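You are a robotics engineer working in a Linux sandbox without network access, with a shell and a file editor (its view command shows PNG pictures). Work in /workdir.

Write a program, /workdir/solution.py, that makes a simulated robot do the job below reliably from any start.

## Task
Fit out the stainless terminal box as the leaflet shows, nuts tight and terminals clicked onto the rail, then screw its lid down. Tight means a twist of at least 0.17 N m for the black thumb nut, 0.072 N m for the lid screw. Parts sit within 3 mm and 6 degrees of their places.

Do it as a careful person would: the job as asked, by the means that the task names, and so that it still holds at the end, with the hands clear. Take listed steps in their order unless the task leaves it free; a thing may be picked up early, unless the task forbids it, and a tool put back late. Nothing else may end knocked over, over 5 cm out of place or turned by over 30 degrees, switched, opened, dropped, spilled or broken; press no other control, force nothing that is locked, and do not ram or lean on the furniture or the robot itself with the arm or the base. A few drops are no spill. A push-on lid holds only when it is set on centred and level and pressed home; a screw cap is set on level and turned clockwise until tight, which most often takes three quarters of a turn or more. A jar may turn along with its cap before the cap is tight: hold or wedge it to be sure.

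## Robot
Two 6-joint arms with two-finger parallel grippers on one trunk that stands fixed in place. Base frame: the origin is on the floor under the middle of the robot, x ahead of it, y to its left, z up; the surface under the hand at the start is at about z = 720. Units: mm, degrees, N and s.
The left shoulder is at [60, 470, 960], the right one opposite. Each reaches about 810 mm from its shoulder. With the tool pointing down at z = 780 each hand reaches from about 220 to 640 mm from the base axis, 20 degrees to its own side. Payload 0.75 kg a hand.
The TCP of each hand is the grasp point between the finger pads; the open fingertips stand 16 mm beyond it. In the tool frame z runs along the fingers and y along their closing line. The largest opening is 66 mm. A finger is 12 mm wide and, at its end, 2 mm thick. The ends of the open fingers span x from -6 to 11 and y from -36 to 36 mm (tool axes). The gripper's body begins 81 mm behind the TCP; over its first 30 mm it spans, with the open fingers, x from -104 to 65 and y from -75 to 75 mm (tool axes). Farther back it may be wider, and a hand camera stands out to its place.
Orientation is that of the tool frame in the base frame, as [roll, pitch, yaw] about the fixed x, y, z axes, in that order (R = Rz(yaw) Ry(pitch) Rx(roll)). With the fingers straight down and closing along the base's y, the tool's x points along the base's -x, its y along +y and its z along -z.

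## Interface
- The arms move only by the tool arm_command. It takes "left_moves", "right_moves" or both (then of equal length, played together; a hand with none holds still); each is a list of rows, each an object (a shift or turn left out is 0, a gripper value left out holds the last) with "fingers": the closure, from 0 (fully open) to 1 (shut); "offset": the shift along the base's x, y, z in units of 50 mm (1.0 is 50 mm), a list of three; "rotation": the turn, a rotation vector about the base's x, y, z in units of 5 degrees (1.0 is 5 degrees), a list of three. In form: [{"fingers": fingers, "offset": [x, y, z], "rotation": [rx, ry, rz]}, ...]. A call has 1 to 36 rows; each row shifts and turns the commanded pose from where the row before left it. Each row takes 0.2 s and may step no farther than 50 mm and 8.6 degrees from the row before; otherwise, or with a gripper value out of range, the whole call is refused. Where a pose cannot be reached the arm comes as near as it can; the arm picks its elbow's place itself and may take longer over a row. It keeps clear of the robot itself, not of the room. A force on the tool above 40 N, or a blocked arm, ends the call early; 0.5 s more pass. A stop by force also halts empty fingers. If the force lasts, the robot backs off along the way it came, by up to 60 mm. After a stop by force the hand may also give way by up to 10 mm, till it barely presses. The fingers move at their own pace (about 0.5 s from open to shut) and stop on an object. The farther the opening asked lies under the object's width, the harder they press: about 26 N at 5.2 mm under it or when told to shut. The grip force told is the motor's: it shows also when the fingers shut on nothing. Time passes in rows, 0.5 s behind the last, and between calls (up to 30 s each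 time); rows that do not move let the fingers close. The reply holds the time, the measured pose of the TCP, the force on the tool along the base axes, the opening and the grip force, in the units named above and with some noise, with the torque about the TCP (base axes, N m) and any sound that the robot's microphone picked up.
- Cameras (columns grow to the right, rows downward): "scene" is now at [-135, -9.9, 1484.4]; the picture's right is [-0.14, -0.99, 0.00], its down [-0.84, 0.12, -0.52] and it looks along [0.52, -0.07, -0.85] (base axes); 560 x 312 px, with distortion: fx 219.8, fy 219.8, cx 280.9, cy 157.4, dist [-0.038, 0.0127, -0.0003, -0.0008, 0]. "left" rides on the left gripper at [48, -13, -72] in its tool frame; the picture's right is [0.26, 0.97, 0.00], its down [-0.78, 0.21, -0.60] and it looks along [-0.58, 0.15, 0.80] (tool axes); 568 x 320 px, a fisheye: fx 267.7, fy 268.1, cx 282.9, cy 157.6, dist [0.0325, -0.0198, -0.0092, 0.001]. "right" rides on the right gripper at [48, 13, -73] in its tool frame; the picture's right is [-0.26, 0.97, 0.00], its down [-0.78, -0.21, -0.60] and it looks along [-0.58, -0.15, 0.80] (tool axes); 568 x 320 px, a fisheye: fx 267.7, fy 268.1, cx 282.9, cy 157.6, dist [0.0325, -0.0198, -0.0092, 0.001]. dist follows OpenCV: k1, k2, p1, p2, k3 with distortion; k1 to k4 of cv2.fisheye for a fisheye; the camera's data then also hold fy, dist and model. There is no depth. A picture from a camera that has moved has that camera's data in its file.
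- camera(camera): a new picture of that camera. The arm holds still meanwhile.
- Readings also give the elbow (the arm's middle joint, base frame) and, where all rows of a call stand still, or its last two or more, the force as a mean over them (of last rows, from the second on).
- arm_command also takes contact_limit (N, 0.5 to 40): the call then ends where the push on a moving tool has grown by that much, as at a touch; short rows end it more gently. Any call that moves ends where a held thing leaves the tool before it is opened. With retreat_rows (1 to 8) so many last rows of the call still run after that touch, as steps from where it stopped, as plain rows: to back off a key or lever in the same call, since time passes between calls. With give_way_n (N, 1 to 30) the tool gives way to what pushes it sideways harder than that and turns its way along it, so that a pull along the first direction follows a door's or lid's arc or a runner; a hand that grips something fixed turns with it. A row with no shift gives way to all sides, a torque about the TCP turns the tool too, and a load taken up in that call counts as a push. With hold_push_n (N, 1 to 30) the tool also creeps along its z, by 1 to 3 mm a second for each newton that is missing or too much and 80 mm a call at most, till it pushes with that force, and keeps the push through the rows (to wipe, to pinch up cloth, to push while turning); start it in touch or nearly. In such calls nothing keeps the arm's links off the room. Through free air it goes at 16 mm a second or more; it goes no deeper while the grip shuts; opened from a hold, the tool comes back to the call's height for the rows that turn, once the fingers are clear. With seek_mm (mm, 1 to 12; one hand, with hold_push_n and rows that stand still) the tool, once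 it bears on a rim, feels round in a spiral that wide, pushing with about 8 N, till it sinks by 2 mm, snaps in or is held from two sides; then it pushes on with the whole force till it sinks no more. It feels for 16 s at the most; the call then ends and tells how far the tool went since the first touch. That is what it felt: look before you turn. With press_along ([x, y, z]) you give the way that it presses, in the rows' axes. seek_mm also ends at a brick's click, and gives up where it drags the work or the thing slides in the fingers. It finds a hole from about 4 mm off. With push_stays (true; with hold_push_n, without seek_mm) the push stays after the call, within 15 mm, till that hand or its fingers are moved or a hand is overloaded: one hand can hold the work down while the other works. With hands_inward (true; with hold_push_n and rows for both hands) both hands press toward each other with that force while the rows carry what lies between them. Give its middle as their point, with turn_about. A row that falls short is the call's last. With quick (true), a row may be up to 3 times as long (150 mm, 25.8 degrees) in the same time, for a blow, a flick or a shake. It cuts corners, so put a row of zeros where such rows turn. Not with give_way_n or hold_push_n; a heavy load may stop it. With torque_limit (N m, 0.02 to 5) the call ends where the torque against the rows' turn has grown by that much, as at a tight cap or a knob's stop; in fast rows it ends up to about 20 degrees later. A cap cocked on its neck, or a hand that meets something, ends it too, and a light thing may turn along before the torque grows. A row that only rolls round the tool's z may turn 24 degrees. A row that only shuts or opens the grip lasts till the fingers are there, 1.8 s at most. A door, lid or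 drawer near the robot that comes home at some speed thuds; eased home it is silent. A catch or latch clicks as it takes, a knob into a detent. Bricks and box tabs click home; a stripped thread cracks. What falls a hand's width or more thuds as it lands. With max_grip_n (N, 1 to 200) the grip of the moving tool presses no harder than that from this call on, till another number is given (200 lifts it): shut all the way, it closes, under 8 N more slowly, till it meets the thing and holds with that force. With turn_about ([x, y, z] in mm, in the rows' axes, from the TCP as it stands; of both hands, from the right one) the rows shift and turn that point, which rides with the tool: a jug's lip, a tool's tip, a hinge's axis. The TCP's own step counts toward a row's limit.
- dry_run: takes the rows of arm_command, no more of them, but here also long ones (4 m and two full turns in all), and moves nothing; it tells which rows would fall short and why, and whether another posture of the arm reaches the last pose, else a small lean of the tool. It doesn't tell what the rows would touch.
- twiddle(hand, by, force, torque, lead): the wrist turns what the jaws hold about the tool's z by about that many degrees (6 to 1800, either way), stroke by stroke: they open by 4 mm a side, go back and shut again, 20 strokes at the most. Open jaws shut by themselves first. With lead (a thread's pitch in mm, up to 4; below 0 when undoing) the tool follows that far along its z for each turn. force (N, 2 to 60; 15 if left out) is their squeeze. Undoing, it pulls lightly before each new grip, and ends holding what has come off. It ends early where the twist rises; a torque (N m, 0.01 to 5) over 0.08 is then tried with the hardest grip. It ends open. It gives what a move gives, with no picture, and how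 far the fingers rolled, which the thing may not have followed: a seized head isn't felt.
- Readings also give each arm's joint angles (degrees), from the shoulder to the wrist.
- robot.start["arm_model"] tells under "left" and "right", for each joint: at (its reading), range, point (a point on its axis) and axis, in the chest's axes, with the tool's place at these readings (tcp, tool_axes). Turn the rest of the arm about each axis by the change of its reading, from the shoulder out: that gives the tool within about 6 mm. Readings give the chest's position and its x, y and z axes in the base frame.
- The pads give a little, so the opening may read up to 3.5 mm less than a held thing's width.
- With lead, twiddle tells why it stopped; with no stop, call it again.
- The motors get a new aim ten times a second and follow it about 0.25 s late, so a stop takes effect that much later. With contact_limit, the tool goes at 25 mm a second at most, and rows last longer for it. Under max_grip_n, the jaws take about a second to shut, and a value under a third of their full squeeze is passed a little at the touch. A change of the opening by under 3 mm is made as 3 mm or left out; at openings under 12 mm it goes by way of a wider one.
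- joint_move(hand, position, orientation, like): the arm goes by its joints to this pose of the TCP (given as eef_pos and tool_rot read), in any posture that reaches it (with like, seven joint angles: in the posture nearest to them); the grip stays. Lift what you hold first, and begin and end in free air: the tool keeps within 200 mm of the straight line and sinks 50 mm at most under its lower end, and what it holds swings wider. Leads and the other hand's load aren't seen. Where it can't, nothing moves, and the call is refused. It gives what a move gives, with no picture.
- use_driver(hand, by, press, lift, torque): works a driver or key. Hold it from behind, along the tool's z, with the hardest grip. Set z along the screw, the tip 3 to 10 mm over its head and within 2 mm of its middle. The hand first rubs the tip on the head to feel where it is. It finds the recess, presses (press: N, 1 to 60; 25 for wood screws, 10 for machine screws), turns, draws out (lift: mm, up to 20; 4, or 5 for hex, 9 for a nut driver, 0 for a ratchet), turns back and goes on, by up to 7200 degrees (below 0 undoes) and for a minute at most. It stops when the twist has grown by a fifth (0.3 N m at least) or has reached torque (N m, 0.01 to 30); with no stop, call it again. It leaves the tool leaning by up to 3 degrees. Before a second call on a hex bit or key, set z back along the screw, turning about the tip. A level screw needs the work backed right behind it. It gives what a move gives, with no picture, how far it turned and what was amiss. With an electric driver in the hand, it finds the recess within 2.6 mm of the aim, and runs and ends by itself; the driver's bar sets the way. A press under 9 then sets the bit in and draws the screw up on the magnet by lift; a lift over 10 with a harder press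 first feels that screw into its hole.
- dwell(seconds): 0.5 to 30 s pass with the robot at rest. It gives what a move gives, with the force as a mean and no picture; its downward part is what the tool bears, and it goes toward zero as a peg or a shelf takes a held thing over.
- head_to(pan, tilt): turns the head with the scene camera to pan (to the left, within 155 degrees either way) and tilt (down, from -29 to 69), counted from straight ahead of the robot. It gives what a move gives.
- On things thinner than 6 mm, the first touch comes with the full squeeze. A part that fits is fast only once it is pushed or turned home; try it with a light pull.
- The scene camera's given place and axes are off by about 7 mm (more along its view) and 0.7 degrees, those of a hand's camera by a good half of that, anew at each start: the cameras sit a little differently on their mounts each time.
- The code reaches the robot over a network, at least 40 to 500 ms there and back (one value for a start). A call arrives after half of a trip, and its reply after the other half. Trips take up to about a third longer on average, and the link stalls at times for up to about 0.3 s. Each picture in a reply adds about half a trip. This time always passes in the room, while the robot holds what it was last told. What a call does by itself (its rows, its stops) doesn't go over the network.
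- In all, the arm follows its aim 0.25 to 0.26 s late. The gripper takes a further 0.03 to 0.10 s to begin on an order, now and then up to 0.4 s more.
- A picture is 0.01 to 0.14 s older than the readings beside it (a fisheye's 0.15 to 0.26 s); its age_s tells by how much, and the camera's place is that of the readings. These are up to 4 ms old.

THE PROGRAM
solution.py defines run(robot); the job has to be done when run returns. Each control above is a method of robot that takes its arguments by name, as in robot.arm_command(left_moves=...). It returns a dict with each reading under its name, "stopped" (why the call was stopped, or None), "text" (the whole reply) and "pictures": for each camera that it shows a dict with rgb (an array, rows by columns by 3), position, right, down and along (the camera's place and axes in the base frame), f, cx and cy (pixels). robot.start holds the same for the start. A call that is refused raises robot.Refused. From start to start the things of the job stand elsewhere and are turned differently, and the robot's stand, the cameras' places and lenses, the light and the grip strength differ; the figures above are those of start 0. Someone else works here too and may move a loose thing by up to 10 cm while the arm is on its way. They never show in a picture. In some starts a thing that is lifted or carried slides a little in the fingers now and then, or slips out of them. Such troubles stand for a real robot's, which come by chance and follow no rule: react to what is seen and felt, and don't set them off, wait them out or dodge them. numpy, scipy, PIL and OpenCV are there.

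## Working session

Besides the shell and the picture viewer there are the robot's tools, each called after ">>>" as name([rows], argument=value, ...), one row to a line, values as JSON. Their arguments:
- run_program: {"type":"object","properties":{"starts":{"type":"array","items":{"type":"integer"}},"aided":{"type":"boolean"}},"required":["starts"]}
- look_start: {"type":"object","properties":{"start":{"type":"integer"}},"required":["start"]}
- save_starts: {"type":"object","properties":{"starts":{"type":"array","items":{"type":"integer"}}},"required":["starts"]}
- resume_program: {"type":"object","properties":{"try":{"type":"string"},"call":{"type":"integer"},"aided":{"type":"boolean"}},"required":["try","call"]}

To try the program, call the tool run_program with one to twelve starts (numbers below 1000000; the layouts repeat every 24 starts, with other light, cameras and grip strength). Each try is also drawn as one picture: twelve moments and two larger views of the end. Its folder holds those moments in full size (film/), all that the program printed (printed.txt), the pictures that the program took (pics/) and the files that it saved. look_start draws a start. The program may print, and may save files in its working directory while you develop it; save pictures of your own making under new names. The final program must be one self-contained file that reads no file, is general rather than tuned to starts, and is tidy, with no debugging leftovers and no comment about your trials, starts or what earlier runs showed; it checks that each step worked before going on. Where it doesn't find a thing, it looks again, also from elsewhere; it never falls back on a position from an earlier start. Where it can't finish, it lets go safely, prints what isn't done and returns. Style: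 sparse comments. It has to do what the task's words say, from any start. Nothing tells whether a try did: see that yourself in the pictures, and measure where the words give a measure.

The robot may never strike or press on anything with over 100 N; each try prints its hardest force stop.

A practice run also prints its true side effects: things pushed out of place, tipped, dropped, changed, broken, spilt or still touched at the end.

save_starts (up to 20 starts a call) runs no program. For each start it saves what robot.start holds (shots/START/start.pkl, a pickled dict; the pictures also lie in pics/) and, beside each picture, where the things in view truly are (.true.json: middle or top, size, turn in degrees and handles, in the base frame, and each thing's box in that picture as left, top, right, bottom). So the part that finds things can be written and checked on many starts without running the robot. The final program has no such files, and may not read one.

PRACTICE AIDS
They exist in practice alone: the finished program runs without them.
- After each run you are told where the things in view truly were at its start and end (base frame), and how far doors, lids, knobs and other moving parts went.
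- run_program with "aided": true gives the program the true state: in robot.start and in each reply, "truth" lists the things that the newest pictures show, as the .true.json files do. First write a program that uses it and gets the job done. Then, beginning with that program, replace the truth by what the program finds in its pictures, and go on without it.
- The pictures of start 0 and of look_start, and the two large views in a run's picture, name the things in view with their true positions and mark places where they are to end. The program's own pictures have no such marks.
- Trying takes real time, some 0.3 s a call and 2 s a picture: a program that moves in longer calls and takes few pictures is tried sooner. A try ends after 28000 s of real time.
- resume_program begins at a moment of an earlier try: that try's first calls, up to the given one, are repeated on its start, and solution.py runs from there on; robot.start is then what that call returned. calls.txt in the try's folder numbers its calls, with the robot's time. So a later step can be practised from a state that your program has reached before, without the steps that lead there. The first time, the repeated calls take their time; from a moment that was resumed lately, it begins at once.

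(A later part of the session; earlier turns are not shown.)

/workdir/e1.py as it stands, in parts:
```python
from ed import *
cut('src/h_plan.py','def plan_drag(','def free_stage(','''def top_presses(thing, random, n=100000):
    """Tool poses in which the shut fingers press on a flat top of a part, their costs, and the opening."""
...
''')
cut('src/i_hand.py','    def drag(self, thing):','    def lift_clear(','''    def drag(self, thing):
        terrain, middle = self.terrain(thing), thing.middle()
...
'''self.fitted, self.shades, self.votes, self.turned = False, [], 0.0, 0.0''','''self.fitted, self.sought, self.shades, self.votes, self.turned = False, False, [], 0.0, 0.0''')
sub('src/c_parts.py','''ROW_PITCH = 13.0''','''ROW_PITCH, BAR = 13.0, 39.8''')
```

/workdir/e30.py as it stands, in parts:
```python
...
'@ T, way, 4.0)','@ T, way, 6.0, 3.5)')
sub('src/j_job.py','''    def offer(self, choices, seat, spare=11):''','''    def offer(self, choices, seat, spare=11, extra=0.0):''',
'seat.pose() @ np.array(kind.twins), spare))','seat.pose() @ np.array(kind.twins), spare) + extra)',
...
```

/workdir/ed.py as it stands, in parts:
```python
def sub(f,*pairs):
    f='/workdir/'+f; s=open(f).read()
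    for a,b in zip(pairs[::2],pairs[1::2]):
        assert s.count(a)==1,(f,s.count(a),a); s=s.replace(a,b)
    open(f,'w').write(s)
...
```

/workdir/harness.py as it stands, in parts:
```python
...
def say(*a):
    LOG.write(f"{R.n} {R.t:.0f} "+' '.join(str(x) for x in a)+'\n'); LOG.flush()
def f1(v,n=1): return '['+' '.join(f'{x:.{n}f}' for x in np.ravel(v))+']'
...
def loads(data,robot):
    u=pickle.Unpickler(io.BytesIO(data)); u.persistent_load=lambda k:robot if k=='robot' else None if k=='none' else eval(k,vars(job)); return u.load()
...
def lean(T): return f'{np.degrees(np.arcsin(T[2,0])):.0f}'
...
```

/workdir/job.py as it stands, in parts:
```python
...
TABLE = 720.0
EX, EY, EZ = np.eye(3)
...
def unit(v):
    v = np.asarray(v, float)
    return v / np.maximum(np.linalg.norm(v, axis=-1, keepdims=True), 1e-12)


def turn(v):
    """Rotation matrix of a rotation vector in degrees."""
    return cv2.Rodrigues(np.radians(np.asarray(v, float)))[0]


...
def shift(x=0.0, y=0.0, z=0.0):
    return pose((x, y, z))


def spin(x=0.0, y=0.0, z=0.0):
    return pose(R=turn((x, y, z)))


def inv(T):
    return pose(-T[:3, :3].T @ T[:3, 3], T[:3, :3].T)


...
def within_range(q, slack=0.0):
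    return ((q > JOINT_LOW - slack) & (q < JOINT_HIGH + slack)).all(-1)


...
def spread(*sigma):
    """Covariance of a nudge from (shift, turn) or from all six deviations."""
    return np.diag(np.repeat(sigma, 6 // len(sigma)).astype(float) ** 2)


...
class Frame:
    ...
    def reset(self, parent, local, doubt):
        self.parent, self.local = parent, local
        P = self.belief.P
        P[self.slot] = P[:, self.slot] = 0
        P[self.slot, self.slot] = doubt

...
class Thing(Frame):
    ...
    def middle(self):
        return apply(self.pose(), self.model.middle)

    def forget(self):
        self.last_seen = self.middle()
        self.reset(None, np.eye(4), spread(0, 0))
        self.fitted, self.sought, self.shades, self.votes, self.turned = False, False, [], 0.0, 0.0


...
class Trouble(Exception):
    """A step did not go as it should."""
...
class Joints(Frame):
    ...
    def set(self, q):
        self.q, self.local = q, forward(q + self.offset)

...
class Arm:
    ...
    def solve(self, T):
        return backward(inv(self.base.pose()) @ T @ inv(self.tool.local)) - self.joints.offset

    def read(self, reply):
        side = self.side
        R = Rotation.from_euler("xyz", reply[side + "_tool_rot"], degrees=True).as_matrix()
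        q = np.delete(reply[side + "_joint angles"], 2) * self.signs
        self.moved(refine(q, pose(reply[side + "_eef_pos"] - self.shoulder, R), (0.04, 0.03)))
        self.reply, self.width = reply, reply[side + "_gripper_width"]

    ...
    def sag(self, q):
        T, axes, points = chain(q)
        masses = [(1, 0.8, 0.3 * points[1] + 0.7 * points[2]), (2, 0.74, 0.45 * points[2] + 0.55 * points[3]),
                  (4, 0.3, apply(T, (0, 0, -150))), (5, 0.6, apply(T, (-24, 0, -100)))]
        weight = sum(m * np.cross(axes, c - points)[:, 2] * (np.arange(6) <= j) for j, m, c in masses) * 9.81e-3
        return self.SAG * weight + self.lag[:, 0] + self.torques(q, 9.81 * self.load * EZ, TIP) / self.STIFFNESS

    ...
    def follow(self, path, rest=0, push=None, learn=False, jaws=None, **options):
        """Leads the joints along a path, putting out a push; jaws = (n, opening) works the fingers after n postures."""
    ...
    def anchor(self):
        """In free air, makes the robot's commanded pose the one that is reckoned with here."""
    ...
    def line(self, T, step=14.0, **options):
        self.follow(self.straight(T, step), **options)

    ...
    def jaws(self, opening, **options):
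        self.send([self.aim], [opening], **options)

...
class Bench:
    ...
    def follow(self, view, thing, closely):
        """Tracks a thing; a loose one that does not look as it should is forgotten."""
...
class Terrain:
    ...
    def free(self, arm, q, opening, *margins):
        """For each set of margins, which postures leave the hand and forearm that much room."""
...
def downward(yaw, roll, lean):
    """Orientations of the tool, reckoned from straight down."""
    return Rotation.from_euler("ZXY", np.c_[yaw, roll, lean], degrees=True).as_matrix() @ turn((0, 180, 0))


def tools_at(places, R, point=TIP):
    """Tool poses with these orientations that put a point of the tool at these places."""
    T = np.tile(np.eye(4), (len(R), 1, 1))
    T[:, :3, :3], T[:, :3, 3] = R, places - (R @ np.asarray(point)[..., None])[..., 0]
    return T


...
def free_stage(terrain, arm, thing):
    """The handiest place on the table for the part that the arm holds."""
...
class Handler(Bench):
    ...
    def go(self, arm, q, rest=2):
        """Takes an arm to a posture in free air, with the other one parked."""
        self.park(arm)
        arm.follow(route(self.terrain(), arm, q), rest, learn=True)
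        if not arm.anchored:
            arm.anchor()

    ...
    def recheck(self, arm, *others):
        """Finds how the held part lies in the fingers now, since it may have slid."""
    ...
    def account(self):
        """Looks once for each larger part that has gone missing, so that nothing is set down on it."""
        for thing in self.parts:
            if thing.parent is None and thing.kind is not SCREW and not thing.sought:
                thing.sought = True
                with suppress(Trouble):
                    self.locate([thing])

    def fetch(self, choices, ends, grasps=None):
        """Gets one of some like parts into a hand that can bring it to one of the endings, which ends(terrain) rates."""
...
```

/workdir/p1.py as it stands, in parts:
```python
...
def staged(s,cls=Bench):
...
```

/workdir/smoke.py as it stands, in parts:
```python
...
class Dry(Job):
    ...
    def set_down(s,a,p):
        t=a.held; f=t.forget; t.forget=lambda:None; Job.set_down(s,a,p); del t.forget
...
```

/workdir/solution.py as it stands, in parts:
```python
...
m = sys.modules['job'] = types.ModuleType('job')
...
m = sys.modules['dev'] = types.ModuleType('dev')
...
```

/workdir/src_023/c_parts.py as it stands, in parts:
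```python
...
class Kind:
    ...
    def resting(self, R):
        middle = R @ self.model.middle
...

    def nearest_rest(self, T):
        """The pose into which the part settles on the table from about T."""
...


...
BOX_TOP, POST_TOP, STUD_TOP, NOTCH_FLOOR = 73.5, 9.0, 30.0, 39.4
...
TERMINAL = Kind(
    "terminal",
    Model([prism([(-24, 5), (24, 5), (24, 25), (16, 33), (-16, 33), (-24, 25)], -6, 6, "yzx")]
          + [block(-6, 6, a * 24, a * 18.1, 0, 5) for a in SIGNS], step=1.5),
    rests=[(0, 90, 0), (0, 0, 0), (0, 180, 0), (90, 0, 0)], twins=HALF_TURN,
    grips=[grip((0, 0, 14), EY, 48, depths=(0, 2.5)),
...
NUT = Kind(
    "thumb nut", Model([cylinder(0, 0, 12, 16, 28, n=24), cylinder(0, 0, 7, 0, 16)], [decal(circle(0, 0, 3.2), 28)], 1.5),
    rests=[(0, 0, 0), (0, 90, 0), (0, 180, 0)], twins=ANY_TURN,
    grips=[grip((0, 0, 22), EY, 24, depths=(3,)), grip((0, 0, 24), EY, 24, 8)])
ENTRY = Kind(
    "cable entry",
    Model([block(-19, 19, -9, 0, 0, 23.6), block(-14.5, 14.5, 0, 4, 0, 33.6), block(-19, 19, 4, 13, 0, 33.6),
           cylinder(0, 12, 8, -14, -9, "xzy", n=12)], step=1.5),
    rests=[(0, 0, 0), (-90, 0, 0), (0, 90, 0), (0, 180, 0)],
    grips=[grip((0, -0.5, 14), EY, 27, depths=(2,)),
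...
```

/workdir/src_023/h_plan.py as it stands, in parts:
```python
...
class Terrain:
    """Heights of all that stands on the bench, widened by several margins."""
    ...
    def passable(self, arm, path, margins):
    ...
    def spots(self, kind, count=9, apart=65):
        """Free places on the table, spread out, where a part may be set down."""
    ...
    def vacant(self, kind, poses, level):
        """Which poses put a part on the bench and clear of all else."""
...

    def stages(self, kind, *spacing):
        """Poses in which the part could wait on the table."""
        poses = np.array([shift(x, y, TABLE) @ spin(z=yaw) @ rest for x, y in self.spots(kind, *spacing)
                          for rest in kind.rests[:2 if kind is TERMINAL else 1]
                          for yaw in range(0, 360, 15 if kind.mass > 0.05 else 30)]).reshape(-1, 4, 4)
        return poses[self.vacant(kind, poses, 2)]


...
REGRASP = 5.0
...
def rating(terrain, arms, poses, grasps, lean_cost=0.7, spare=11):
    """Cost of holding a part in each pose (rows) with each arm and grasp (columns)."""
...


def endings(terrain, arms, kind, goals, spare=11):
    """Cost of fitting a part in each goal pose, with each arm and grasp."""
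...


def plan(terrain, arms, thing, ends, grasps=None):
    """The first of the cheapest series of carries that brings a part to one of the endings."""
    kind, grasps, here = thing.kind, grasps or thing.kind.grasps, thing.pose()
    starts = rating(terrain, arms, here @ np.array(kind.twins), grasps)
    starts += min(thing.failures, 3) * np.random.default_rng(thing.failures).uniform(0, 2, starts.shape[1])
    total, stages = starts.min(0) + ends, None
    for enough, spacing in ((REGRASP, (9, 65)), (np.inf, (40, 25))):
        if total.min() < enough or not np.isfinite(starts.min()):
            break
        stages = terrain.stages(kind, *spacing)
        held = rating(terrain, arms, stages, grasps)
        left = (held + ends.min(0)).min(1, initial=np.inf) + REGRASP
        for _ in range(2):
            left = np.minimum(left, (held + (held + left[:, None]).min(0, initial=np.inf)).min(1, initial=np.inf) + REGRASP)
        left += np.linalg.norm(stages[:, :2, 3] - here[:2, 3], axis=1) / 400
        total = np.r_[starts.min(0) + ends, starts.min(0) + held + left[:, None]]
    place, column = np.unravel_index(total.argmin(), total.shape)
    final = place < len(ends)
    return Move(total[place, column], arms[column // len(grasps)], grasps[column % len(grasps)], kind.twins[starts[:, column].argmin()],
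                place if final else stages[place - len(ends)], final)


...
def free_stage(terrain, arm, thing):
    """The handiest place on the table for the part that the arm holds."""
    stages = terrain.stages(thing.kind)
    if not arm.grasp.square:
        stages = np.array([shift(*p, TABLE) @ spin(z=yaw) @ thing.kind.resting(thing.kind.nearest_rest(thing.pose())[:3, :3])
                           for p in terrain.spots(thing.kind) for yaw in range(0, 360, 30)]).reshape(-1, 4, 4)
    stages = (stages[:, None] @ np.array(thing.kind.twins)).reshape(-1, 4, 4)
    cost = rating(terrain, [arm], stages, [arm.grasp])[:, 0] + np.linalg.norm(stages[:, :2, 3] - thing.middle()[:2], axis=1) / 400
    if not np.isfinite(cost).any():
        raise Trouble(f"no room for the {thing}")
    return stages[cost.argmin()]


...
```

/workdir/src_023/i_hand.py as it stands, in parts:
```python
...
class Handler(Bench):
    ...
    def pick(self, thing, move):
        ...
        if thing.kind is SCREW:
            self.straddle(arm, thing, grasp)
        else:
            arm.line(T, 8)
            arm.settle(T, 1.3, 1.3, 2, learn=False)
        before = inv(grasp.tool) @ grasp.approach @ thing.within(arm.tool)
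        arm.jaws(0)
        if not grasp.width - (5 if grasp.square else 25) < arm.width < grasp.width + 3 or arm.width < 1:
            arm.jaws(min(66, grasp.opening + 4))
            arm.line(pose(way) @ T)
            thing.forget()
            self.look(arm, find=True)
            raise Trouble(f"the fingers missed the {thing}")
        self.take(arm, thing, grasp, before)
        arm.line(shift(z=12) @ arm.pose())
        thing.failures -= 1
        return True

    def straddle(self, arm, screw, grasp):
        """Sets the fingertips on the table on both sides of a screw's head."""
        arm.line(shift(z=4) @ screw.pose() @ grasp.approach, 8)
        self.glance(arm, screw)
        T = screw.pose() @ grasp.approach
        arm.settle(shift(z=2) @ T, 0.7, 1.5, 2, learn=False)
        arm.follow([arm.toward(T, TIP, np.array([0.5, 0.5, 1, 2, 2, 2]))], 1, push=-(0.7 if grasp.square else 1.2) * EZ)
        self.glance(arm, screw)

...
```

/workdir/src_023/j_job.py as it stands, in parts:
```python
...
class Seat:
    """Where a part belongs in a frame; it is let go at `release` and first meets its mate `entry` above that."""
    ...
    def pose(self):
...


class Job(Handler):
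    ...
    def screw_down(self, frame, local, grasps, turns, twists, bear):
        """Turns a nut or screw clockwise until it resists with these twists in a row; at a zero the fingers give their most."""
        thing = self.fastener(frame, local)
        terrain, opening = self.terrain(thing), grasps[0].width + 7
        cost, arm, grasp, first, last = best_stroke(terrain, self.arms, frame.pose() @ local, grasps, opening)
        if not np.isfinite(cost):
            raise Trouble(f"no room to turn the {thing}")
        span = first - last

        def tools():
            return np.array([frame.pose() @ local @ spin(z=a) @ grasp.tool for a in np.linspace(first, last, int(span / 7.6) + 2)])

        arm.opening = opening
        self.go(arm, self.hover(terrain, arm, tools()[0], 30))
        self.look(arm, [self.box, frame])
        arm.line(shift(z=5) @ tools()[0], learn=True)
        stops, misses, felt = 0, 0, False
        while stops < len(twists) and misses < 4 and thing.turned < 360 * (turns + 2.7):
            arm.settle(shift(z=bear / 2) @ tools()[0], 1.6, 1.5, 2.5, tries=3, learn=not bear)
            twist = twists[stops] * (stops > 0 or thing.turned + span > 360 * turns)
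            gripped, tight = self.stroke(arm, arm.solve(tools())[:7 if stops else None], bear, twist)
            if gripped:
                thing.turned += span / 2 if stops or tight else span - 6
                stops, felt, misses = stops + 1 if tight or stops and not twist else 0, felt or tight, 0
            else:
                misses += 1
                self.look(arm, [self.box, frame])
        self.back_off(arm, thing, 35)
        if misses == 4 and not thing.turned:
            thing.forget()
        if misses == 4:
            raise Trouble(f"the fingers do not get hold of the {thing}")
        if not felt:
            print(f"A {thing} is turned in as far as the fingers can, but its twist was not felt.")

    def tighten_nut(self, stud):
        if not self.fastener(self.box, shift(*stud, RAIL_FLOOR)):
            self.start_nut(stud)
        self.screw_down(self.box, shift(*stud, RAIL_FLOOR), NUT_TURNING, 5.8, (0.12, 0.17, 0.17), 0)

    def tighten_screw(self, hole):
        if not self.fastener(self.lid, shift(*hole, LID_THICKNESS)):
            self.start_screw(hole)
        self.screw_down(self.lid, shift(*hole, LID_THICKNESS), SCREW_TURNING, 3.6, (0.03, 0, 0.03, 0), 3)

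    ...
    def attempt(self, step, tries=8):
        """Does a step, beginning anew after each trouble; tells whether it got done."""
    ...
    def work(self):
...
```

View /workdir/v/a.png

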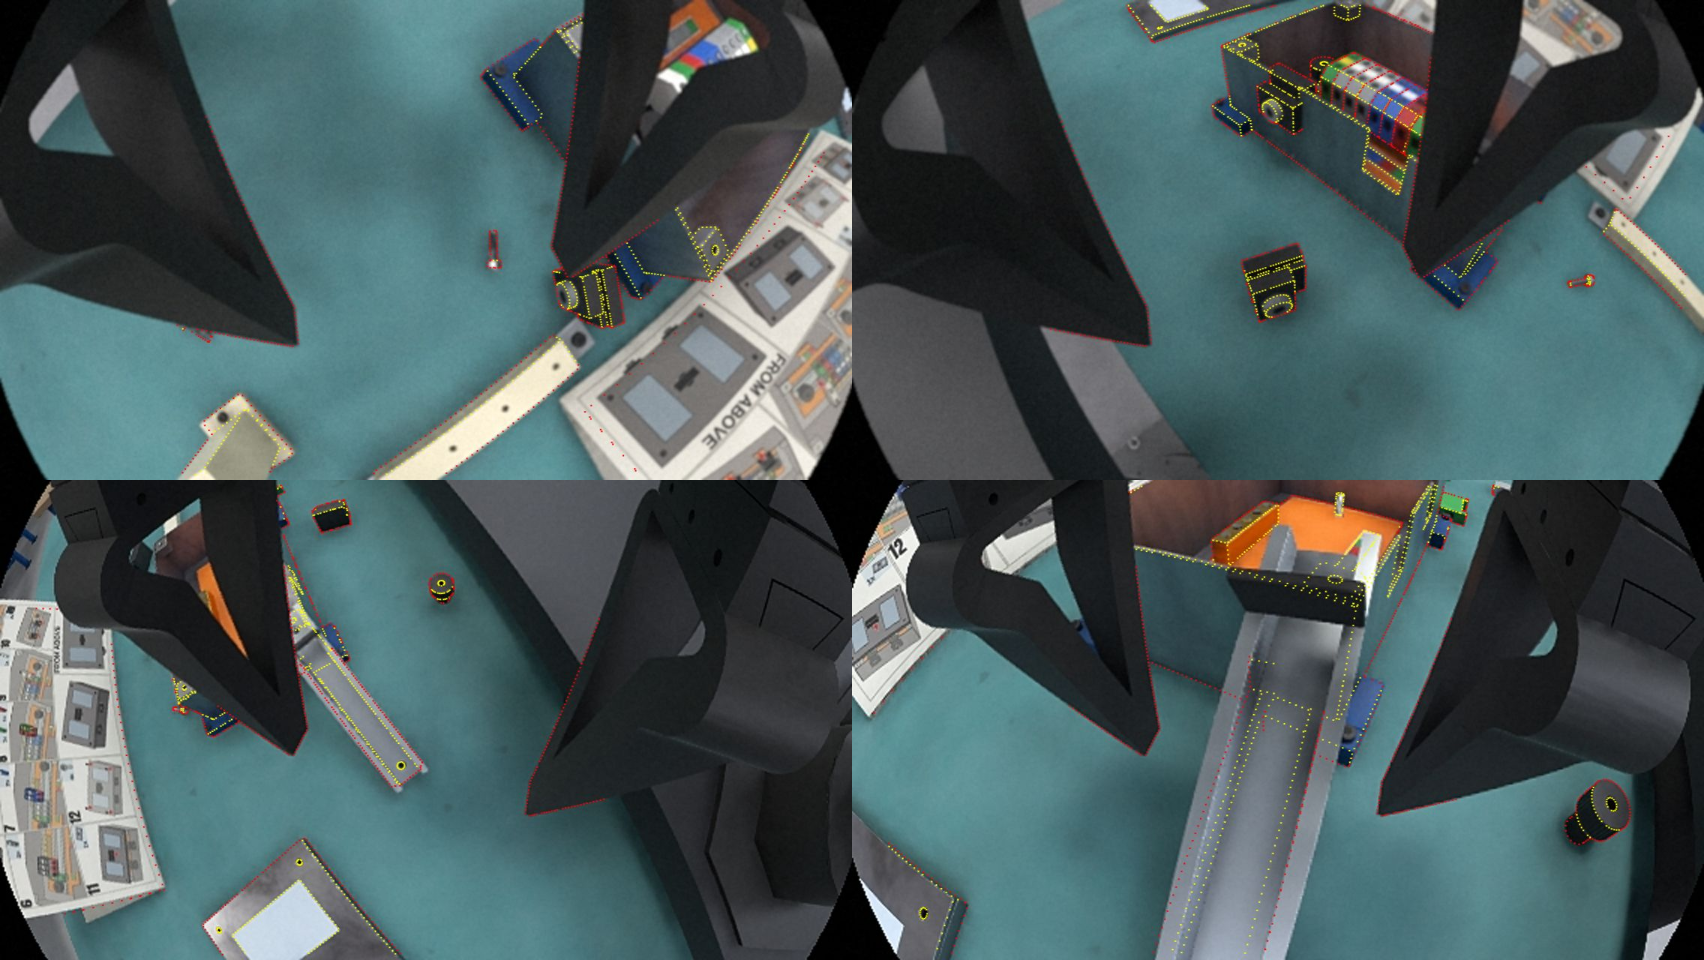

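```bash
cd /workdir && cat > e2.py <<'E'
from ed import *
sub('src/j_job.py','thing.turned < 360 * (turns + 2.7)','thing.turned < 360 * turns[1]','thing.turned + span > 360 * turns)','thing.turned + span > 360 * turns[0])',
'NUT_TURNING, 5.8,','NUT_TURNING, (4.4, 8.5),','SCREW_TURNING, 3.6,','SCREW_TURNING, (3.6, 6.4),',
'''                misses += 1
''','''                misses += 1
                thing.turned += span / 4 * (thing.turned > 180 * turns[0])
''','''"""Turns a nut or screw clockwise until it resists with these twists in a row; at a zero the fingers give their most."""''',
'''"""Turns a nut or screw by a number of turns in a range, until it resists with these twists in a row (zero: the fingers' most)."""''')
sub('src/h_plan.py','''    def stages(self, kind, *spacing):
        """Poses in which the part could wait on the table."""''','''    def stages(self, kind, *spacing, tumbled=False):
        """Poses in which the part could wait on the table."""''',
'''for rest in kind.rests[:2 if kind is TERMINAL else 1]''','''for rest in kind.rests[:None if tumbled else 2 if kind is TERMINAL else 1]''',
'''    total, stages = starts.min(0) + ends, None
    for enough, spacing in ((REGRASP, (9, 65)), (np.inf, (40, 25))):
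''','''    total, stages = starts.min(0) + ends, None
    tumbled = kind in (NUT, ENTRY) and here[2, 2] < 0.9
    for enough, spacing in ((REGRASP, (9, 65)), (np.inf, (40, 25))):
''','stages = terrain.stages(kind, *spacing)\n','stages = terrain.stages(kind, *spacing, tumbled=tumbled)\n',
'''    stages = terrain.stages(thing.kind)
    if not arm.grasp.square:
        stages = np.array([shift(*p, TABLE) @ spin(z=yaw) @ thing.kind.resting(thing.kind.nearest_rest(thing.pose())[:3, :3])
                           for p in terrain.spots(thing.kind) for yaw in range(0, 360, 30)]).reshape(-1, 4, 4)
    stages = (stages[:, None] @ np.array(thing.kind.twins)).reshape(-1, 4, 4)
    cost = rating(terrain, [arm], stages, [arm.grasp])[:, 0] + np.linalg.norm(stages[:, :2, 3] - thing.middle()[:2], axis=1) / 400
    if not np.isfinite(cost).any():
        raise Trouble(f"no room for the {thing}")
    return stages[cost.argmin()]
''','''    kind = thing.kind
    as_held = np.array([shift(*p, TABLE) @ spin(z=yaw) @ kind.resting(kind.nearest_rest(thing.pose())[:3, :3])
                        for p in terrain.spots(kind) for yaw in range(0, 360, 30)]).reshape(-1, 4, 4)
    for stages in [terrain.stages(kind), as_held][not arm.grasp.square:]:
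        stages = (stages[:, None] @ np.array(kind.twins)).reshape(-1, 4, 4)
        cost = rating(terrain, [arm], stages, [arm.grasp])[:, 0] + np.linalg.norm(stages[:, :2, 3] - thing.middle()[:2], axis=1) / 400
        if np.isfinite(cost).any():
            return stages[cost.argmin()]
    raise Trouble(f"no room for the {thing}")
''')
sub('src/c_parts.py','rests=[(0, 0, 0), (-90, 0, 0), (0, 90, 0), (0, 180, 0)],','rests=[(0, 0, 0), (-90, 0, 0), (0, 90, 0), (0, -90, 0), (0, 180, 0)],')
sub('src/i_hand.py','''            arm.jaws(min(66, grasp.opening + 4))
            arm.line(pose(way) @ T)
''','''            if arm.width > 2 and thing.model.radius > 40:
                T = self.pull_free(arm, thing, T)
            arm.jaws(min(66, grasp.opening + 4))
            arm.line(pose(way) @ T)
''','''    def straddle(self''','''    def pull_free(self, arm, thing, T):
        """Draws a long part that is caught askew away from what it may be propped on; tells the tool's new pose."""
        terrain, here = self.terrain(thing), thing.pose()
        outward = unit((thing.middle() - self.box.middle()) * (1, 1, 0))
        ways = [turn((0, 0, a)) @ outward * length for length in (90, 60) for a in (0, 15, -15, 30, -30, 50, -50, 70, -70)]
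        for way in ways if not terrain.vacant(thing.kind, here[None], 3)[0] else ():
            path = arm.solve(np.array([pose(way * f + 6 * EZ) @ T for f in np.linspace(0.1, 1, 12)]))
            if terrain.vacant(thing.kind, (pose(way) @ here)[None], 0)[0] and within_range(path, 4).all() and terrain.passable(arm, path, Terrain.TIGHT):
                arm.follow(path, 1)
                thing.local = pose(way) @ thing.local
                return pose(way) @ T
        return T

    def straddle(self''')
E
python e2.py && sh build.sh && cat > t3.py <<'E'
import harness,time,sys
from harness import *
b=loads(open('runs/023_start100/'+sorted([f for f in os.listdir('runs/023_start100') if f.startswith('state')],key=lambda f:int(f[6:-4]))[-1],'rb').read(),None)
e=[t for t in b.entries if not t.fitted][0]; seat=Seat(b.box, shift(45, -76.25, NOTCH_FLOOR), 34, 48)
for th,goals in ((e,[seat.pose()]),):
  for n,rest in enumerate(th.kind.rests):
    for yaw in (0,100,200):
        th.reset(b.world,shift(302,0,TABLE)@spin(z=yaw)@rest,spread(0,0)); txt=''; t0=time.time()
        for _ in range(6):
            ter=b.terrain(th); m=plan(ter,b.arms,th,endings(ter,b.arms,th.kind,goals))
            if not np.isfinite(m.cost): txt+='FAIL'; break
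            P=goals[0] if m.final else m.place
            txt+=f'[{m.cost:.0f}]{m.arm.side[0]} w{m.grasp.width} {lean(th.pose()@m.twin@m.grasp.tool)}>{lean(P@m.grasp.tool)} up{f1(P[2,:3],0)} '
            th.local=P
            if m.final: break
        print(n,yaw,txt,round(time.time()-t0,1),flush=True)
E
timeout 100 python t3.py; grep -B9 -A6 "TROUBLE in tighten_screw" runs/023_start10[58]/log.txt | grep "stroke\|STROKE" | cut -c14-150
```

```text
0 0 [0]l w27 0>-0 up[0 -0 1]  0.1
0 100 [0]l w27 0>0 up[0 -0 1]  0.1
0 200 [0]r w27 0>0 up[0 -0 1]  0.0
1 0 [17]r w38 0>0 up[0 -1 0] [11]r w38 40>-50 up[0 0 1] [0]r w27 0>0 up[0 -0 1]  2.7
1 100 [17]r w38 0>0 up[0 -1 0] [11]r w38 40>-50 up[0 0 1] [0]r w27 0>0 up[0 -0 1]  2.5
1 200 [17]r w38 0>0 up[0 -1 0] [11]r w38 40>-50 up[0 0 1] [0]r w27 0>0 up[0 -0 1]  2.6
2 0 [15]r w27 -0>-0 up[-1 0 0] [10]r w27 40>-50 up[0 0 1] [0]r w27 0>0 up[0 -0 1]  2.6
2 100 [15]r w27 -0>-0 up[-1 0 0] [10]r w27 40>-50 up[0 0 1] [0]r w27 0>0 up[0 -0 1]  2.6
2 200 [15]r w27 0>0 up[-1 0 0] [10]r w27 40>-50 up[0 0 1] [0]r w27 0>0 up[0 -0 1]  2.6
3 0 [13]r w27 0>0 up[1 0 0] [8]r w27 -50>40 up[0 -0 1]  2.7
3 100 [13]r w27 0>0 up[1 0 0] [8]r w27 -50>40 up[0 -0 1]  2.5
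3 200 [13]r w27 0>0 up[1 0 0] [8]r w27 -50>40 up[0 -0 1]  2.6
4 0 [25]r w27 -0>-0 up[-0 0 -1] [20]r w27 -50>40 up[1 0 0] [8]r w27 -50>40 up[0 -0 1]  3.9
4 100 [25]r w27 -0>-0 up[-0 0 -1] [20]r w27 -50>40 up[1 0 0] [8]r w27 -50>40 up[0 -0 1]  3.9
4 200 [25]r w27 0>0 up[-0 0 -1] [20]r w27 -50>40 up[1 0 0] [8]r w27 -50>40 up[0 -0 1]  3.9
t105/log.txt-1400 2976    stroke lim 0.03 (False, False) tw -0.026 Mz 0.050 lag6 61.11 w 0.0 at 9/16 low 80.8 back 79.7
t105/log.txt-1409 2994    stroke lim 0.03 (False, False) tw 0.038 Mz -0.050 lag6 24.96 w 0.0 at 13/16 low 79.7 back 78.8
t105/log.txt-1411 2996  STROKE left cost 1.6 span 120 gcost 0.0 lean -20
t108/log.txt-1383 3089    stroke lim 0.00 (False, False) tw -0.075 Mz 0.090 lag6 0.29 w 0.0 at 16/16 low 79.5 back 82.0
t108/log.txt-1389 3103    stroke lim 0.00 (False, False) tw -0.060 Mz 0.070 lag6 0.62 w 0.0 at 16/16 low 79.0 back 81.2
t108/log.txt-1395 3117    stroke lim 0.00 (False, False) tw -0.068 Mz 0.070 lag6 0.80 w 0.0 at 16/16 low 79.5 back 81.8
t108/log.txt-1397 3120  STROKE right cost 1.5 span 120 gcost 0.0 lean -20
```

```bash
cd /workdir && for s in 99 103 105 107 108 110 114 116 119; do echo "== $s"; awk '/STEP tighten_/{printf "\n%s%s:",substr($4,9),$5} /STROKE/{for(i=1;i<=NF;i++) if($i=="span") printf " <%s%s l%s>",substr($4,1,1),$(i+1),$NF} /stroke lim/{c=($0~/True, True/?"T":$0~/True, False/?($5=="0.00"?".":"o"):"x"); printf "%s",c}' runs/023_start$s/log.txt; echo; grep "CHECK" runs/023_start$s/log.txt | awk '{m=0;a=0; gsub(/[\[\]]/,""); for(i=NF-5;i<=NF-3;i++) m+=$i*$i; for(i=NF-2;i<=NF;i++) a+=$i*$i; printf "%.1f/%.1f ",sqrt(m),sqrt(a)}'; echo " snaps $(grep -c 'heard: snap' runs/023_start$s/log.txt) pops $(grep -c 'pop' runs/023_start$s/log.txt) other: $(grep -o 'heard: [a-z]*' runs/023_start$s/log.txt | sort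 | uniq -c | tr '\n' ' ')"; done; awk '$1>=1340 && $1<=1425' runs/023_start108/log.txt | grep -v "anchor\|jaws" | cut -c1-130 | head -50
```

```text
== 99

nut(-78,: <l60 l-10>......................................TTT
nut(78,: <r72 l-5>...............................TTT
screw(-108,: <l180 l0>.......ooT.ooT.T
screw(108,: <r180 l0>.......oT.T.
screw(108,: <r120 l-15>...........T.xT.
screw(-108,: <l180 l0>.......oT.T.
0.3/0.4 1.3/0.6 1.1/1.4 1.5/0.6 0.8/0.2  snaps 9 pops 0 other:       9 heard: snap 
== 103

nut(-78,: <l48 l-10>.................................................TTT
nut(78,: <l72 l-20>...............................TTT
screw(-108,: <l180 l0>.......oT.xT.
screw(108,: <r180 l0>.......oooT.T.
screw(108,: <r120 l-20>...........oT.T.
screw(-108,: <l180 l0>.......T.T.
1.0/0.3 1.0/0.2 1.0/1.7 1.2/1.1 0.5/0.1  snaps 9 pops 0 other:       9 heard: snap 
== 105

nut(-78,: <l48 l-10>.................................................TTT
nut(78,: <r120 l15>..................TTT
screw(-108,: <l120 l-20>...........oxxxx
screw(-108,: <l120 l-20>T.T.
screw(108,: <r180 l0>.......T.ooT.ooo
screw(108,: <r180 l0>.......oT.T.
screw(-108,: <l180 l0>.......oT.T.
1.4/0.7 0.9/0.3 0.6/0.7 0.9/1.0 1.4/0.2  snaps 9 pops 0 other:       9 heard: snap 
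== 107

nut(-78,: <l60 l-5>......................................ooTTT
nut(78,: <r180 l5>...........oTTT
screw(-108,: <l180 l-10>......x.oT.T.
screw(108,: <r180 l0>.......oT.T.
screw(108,: <r180 l-5>.......oT.T.
screw(-108,: <l180 l0>.......T.T.
0.9/0.8 1.2/0.5 1.8/1.1 1.5/1.5 1.3/0.2  snaps 9 pops 0 other:       9 heard: snap       1 heard: thud 
== 108

nut(-78,: <l60 l-10>......................................TTT
nut(78,: <l72 l-20>...............................TTT
screw(-108,: <l180 l0>.......oT.T.
screw(108,: <r180 l0>.......T.oT.oT.oT.o
screw(108,: <r120 l-20>..........xxxx
screw(108,: <r120 l-20>.T.oooT.oT.oT.oT.
screw(-108,: <l180 l0>.......oT.Tx.
1.1/0.4 1.2/0.5 1.6/1.6 0.3/0.8 0.9/0.1  snaps 9 pops 0 other:       9 heard: snap 
== 110

nut(-78,: <l60 l-10>......................................ooTTT
nut(78,: <r120 l0>..................TTT
screw(-108,: <l180 l-5>.......T.oT.T.
screw(108,: <r180 l0>.......T.oT.T.
screw(108,: <r144 l-10>.........ooT.T.
screw(-108,: <l180 l0>.......T.oT.T.
1.1/0.8 0.5/0.4 1.0/1.4 0.7/0.6 0.5/0.2  snaps 9 pops 0 other:       9 heard: snap 
== 114

nut(-78,: <l48 l-10>.................................................TTT
nut(78,: <r144 l5>...............TTT
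screw(-108,: <l144 l-10>.........oT.T.
screw(108,: <r180 l0>.......T.oT.ooT.oT
screw(108,: <r180 l-5>.......oT.T.
screw(-108,: <l180 l0>.......T.T.
1.3/1.3 1.1/1.2 1.0/0.6 1.3/0.3 0.5/0.4  snaps 9 pops 0 other:       9 heard: snap 
== 116

nut(-78,: <l48 l10>.................................................TTT
nut(78,: <r180 l5>...........TTT
screw(-108,: <l180 l-5>.......T.oT.T.
screw(108,: <r180 l0>.......T.T.
screw(108,: <r180 l-5>.......oT.T.
screw(-108,: <l180 l0>.......T.oT.T.
1.2/0.8 1.3/0.5 0.6/0.8 1.1/0.7 0.9/0.1  snaps 9 pops 0 other:       9 heard: snap 
== 119

nut(-78,: <r30 l-30>...........................................................................
nut(-78,: <r30 l-30>xx
nut(-78,: <r36 l-35>xxxx
nut(-78,: <r36 l-35>.xxxx
nut(-78,: <r36 l-35>.x......x.TTT
nut(78,: <r120 l10>..................TTT
screw(-108,: <l72 l-45>............xx......xx.xoooooooooooT.ooT.oo
screw(108,: <r180 l0>.......oT.T.
screw(108,: <r180 l-5>.......oT.T.
screw(-108,: <l144 l-20>.........oxTx.T.
0.7/0.6 0.9/0.5 0.6/1.2 0.9/1.2 0.9/0.1  snaps 9 pops 0 other:       9 heard: snap 
1340 2973    settle False [-1.3 -0.3 -1.8 1.6 -0.6 -0.3]
1342 2983    stroke lim 0.00 (True, False) tw -0.073 Mz 0.110 lag6 0.66 w 8.0 at 16/16 low 77.4 back 80.5
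1345 2986    settle False [-1.5 -0.6 -1.7 1.7 -1.0 -0.6]
1347 2996    stroke lim 0.00 (True, False) tw -0.020 Mz 0.070 lag6 0.86 w 7.7 at 16/16 low 77.5 back 79.8
1350 2999    settle False [-2.5 -0.8 -1.6 1.9 -1.7 -0.8]
1352 3009    stroke lim 0.00 (True, False) tw -0.030 Mz 0.080 lag6 0.36 w 7.4 at 16/16 low 77.7 back 81.1
1355 3013    settle False [-2.1 -0.4 -1.7 1.3 -1.0 -0.2]
1357 3022    stroke lim 0.00 (True, False) tw -0.043 Mz 0.090 lag6 0.64 w 7.7 at 16/16 low 77.6 back 81.2
1360 3025    settle False [-3.0 -2.4 -1.4 1.5 -2.5 -1.0]
1362 3036    stroke lim 0.00 (True, False) tw -0.033 Mz 0.110 lag6 0.14 w 7.4 at 16/16 low 78.3 back 81.5
1365 3038    settle False [-3.1 -1.4 -1.5 2.0 -2.2 -0.9]
1367 3048    stroke lim 0.00 (True, False) tw -0.071 Mz 0.120 lag6 0.34 w 7.4 at 16/16 low 77.6 back 81.2
1370 3052    settle False [-2.6 -2.1 -1.5 2.1 -2.0 -0.9]
1372 3062    stroke lim 0.00 (True, False) tw -0.047 Mz 0.110 lag6 0.11 w 7.7 at 16/16 low 77.4 back 81.3
1375 3065    settle False [-2.9 -2.8 -1.5 1.6 -2.2 -0.8]
1377 3075    stroke lim 0.00 (False, False) tw -0.029 Mz 0.040 lag6 0.41 w 0.0 at 16/16 low 79.9 back 82.0
1378 3075   look r 0.3s box 0.77/2/107 lid 0.71/18/168 
1381 3079    settle False [-3.0 -2.6 -1.1 1.9 -2.3 -0.9]
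1383 3089    stroke lim 0.00 (False, False) tw -0.075 Mz 0.090 lag6 0.29 w 0.0 at 16/16 low 79.5 back 82.0
1384 3089   look r 0.2s box 0.73/11/113 lid 0.72/12/173 
1387 3093    settle False [-2.5 -4.8 -1.0 1.1 -3.5 -1.5]
1389 3103    stroke lim 0.00 (False, False) tw -0.060 Mz 0.070 lag6 0.62 w 0.0 at 16/16 low 79.0 back 81.2
1390 3103   look r 0.4s box 0.66/2/119 lid 0.82/7/169 
1393 3107    settle False [-3.0 -2.5 0.2 0.9 -2.8 -1.2]
1395 3117    stroke lim 0.00 (False, False) tw -0.068 Mz 0.070 lag6 0.80 w 0.0 at 16/16 low 79.5 back 81.8
1396 3117   look r 0.3s box 0.62/1/102 lid 0.79/17/173 
1397 3120    line [-5.7 -3.3 -4.4 -0.6 0.1 0.2]
1397 3120 TROUBLE in tighten_screw : the fingers do not get hold of the lid screw
1397 3120 STEP tighten_screw (108, 63)
1397 3120  STROKE right cost 1.5 span 120 gcost 0.0 lean -20
1399 3124   go r [36 59 37 17 76 -71] [-4.0 -2.1 -1.0 -0.1 -0.5 -0.2]
1400 3124   look r 0.3s box 0.70/2/95 lid 0.78/26/196 
1401 3126    line [-2.3 0.9 0.3 0.1 -0.4 0.4]
1402 3127    settle True [-0.8 -0.9 1.3 0.2 -0.2 -0.3]
1404 3137    stroke lim 0.00 (True, False) tw -0.130 Mz 0.160 lag6 0.47 w 7.4 at 16/16 low 77.6 back 77.6
1405 3138    settle True [-0.2 -0.9 -1.2 0.3 0.4 -0.4]
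1407 3144   TEXT arm_command stopped in row 8 (right hand): the torque grew by the amount asked; the commanded pose is now the mea
1410 3149    stroke lim 0.03 (True, True) tw 0.052 Mz -0.070 lag6 79.43 w 7.7 at 7/16 low 77.6 back 77.6
1411 3150    settle True [-1.2 -1.0 -1.1 0.4 1.0 -0.2]
1413 3156    stroke lim 0.00 (True, False) tw -0.105 Mz 0.110 lag6 0.86 w 7.4 at 6/6 low 77.5 back 77.5
1414 3157    settle True [-1.0 -0.8 -0.7 0.4 1.1 -0.3]
1417 3165    stroke lim 0.03 (True, False) tw -0.051 Mz 0.070 lag6 0.55 w 7.4 at 6/6 low 77.5 back 77.4
1418 3166    settle True [-0.7 0.3 -0.7 1.0 0.8 -0.3]
1421 3179    stroke lim 0.03 (True, False) tw -0.097 Mz 0.110 lag6 0.73 w 7.4 at 16/16 low 77.3 back 77.4
1424 3182    settle False [0.8 -1.4 -1.7 0.5 0.7 -0.3]
```

```bash
cd /workdir && python - <<'E'
from ed import *
sub('src/j_job.py','''(thing.turned > 180 * turns[0])
''','''(thing.turned > 180 * turns[0])
                arm.anchor()
''')
E
sh build.sh; cat > exp10.py <<'E'
from harness import *
import harness
def task(b,n):
    if n in (97,113): return b.work()
    b.attempt(b.survey); rng=np.random.default_rng(n)
    def drop(ch,where=None):
        def f():
            k=ch[0].kind
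            m=b.fetch(ch,lambda ter: endings(ter,b.arms,k,ter.stages(k,3) if where is None else [shift(z=40)@where])); arm=m.arm; t=arm.held; ter=b.terrain()
            if where is None:
                P=ter.spots(k,3); N=400
                T=tools_at(np.c_[np.array(P)[rng.integers(len(P),size=N)],rng.uniform(830,880,N)],downward(*rng.uniform((-180,-35,-45),(180,35,45),(N,3)).T))
                q=arm.solve(T); q=q[within_range(q)]; q=q[ter.free(arm,q,66,Terrain.WIDE)[0]][0]
            else: q=arm.solve(where@inv(t.local))
            b.go(arm,q); say('DROP',t,f1(t.middle(),0)); arm.jaws(66); t.forget(); arm.held,arm.load=None,0.; b.robot.dwell(seconds=1); b.last=t
        return f
    def regain(ch,local):
        def f():
            k=ch[0].kind; b.account(); t=min([u for u in ch if u.parent is not None and not u.fitted] or ch,key=lambda u:np.linalg.norm(u.middle()-b.last.last_seen))
            say('REGAIN',t,f1(t.middle(),0),'up',f1(t.pose()[2,:3],1))
            m=b.fetch([t],lambda ter: endings(ter,b.arms,k,b.box.pose()@local@np.array(k.twins))); arm=m.arm
            b.go(arm,arm.solve(shift(z=60)@b.box.pose()@local@k.twins[m.place]@inv(t.local))); ok=b.recheck(arm,b.box); say('GOT',t,ok); b.set_down(arm,free_stage(b.terrain(),arm,t))
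        return f
    if n%4==0:
        side=1 if n%8 else -1
        b.attempt(drop([b.rail],b.box.pose()@shift(-120-rng.uniform(45,70),rng.uniform(-40,0),95)@spin(z=rng.uniform(-20,20)+90*(side+1))),2); b.attempt(regain([b.rail],shift(z=12)),5)
    sets=[(b.entries,shift(45,-76.25,NOTCH_FLOOR)),(b.nuts,shift(78,0,20)),(b.entries,shift(45,-76.25,NOTCH_FLOOR)),([t for t in b.terminals if t.colour in ('blue','grey')[n%2:][:1]],shift(0,0,22))]
    for i in range(8):
        ch,local=sets[(i+n)%4]
        if b.attempt(drop(ch),2): say('RESULT',b.attempt(regain(ch,local),4))
E
cp solution.py solution_023.py; printf "import sys\nsys.path.insert(0,'/workdir')\nimport harness, exp10\ndef run(robot): harness.main(robot, exp10.task, limit=1130)\n" > solution.py; python -c "import exp10"; timeout 60 python - <<'E'
import sys; sys.argv=['x']
exec(open('smoke.py').read().split('for s in map')[0])
import harness,exp10
exp10.say=print
B=staged(0,Dry); B.robot.Refused=KeyError; B.robot.dwell=lambda **k:0
for a in B.arms: a.joints.set(a.home.copy()); a.aim=a.q+a.sag(a.q)
def loc(c,n=1):
    for t in c:
        if t.parent is None and t.last_seen is not None: t.reset(B.world,shift(*t.last_seen[:2],TABLE)@t.kind.rests[-1],spread(0,0))
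B.locate=loc
exp10.task(B,120)
E
```

```text
DROP rail [428 136 832]
REGAIN rail [428 136 737] up [0.0 0.0 1.0]
GOT rail True
DROP cable entry [249 -78 863]
REGAIN cable entry [249 -78 737] up [-0.0 0.0 -1.0]
GOT cable entry True
RESULT True
DROP thumb nut [349 3 845]
REGAIN thumb nut [349 3 734] up [-0.0 0.0 -1.0]
GOT thumb nut True
RESULT True
DROP cable entry [316 -94 840]
REGAIN cable entry [316 -94 737] up [-0.0 0.0 -1.0]
GOT cable entry True
RESULT True
DROP blue terminal [352 0 876]
REGAIN blue terminal [352 0 744] up [0.0 1.0 0.0]
GOT blue terminal True
RESULT True
DROP cable entry [320 -90 848]
REGAIN cable entry [320 -90 737] up [-0.0 0.0 -1.0]
GOT cable entry True
RESULT True
DROP thumb nut [253 -79 876]
REGAIN thumb nut [253 -79 734] up [-0.0 0.0 -1.0]
GOT thumb nut True
RESULT True
DROP cable entry [253 -81 845]
REGAIN cable entry [253 -81 737] up [-0.0 0.0 -1.0]
GOT cable entry True
RESULT True
DROP blue terminal [248 -82 854]
REGAIN blue terminal [248 -82 744] up [0.0 1.0 0.0]
GOT blue terminal True
RESULT True
```

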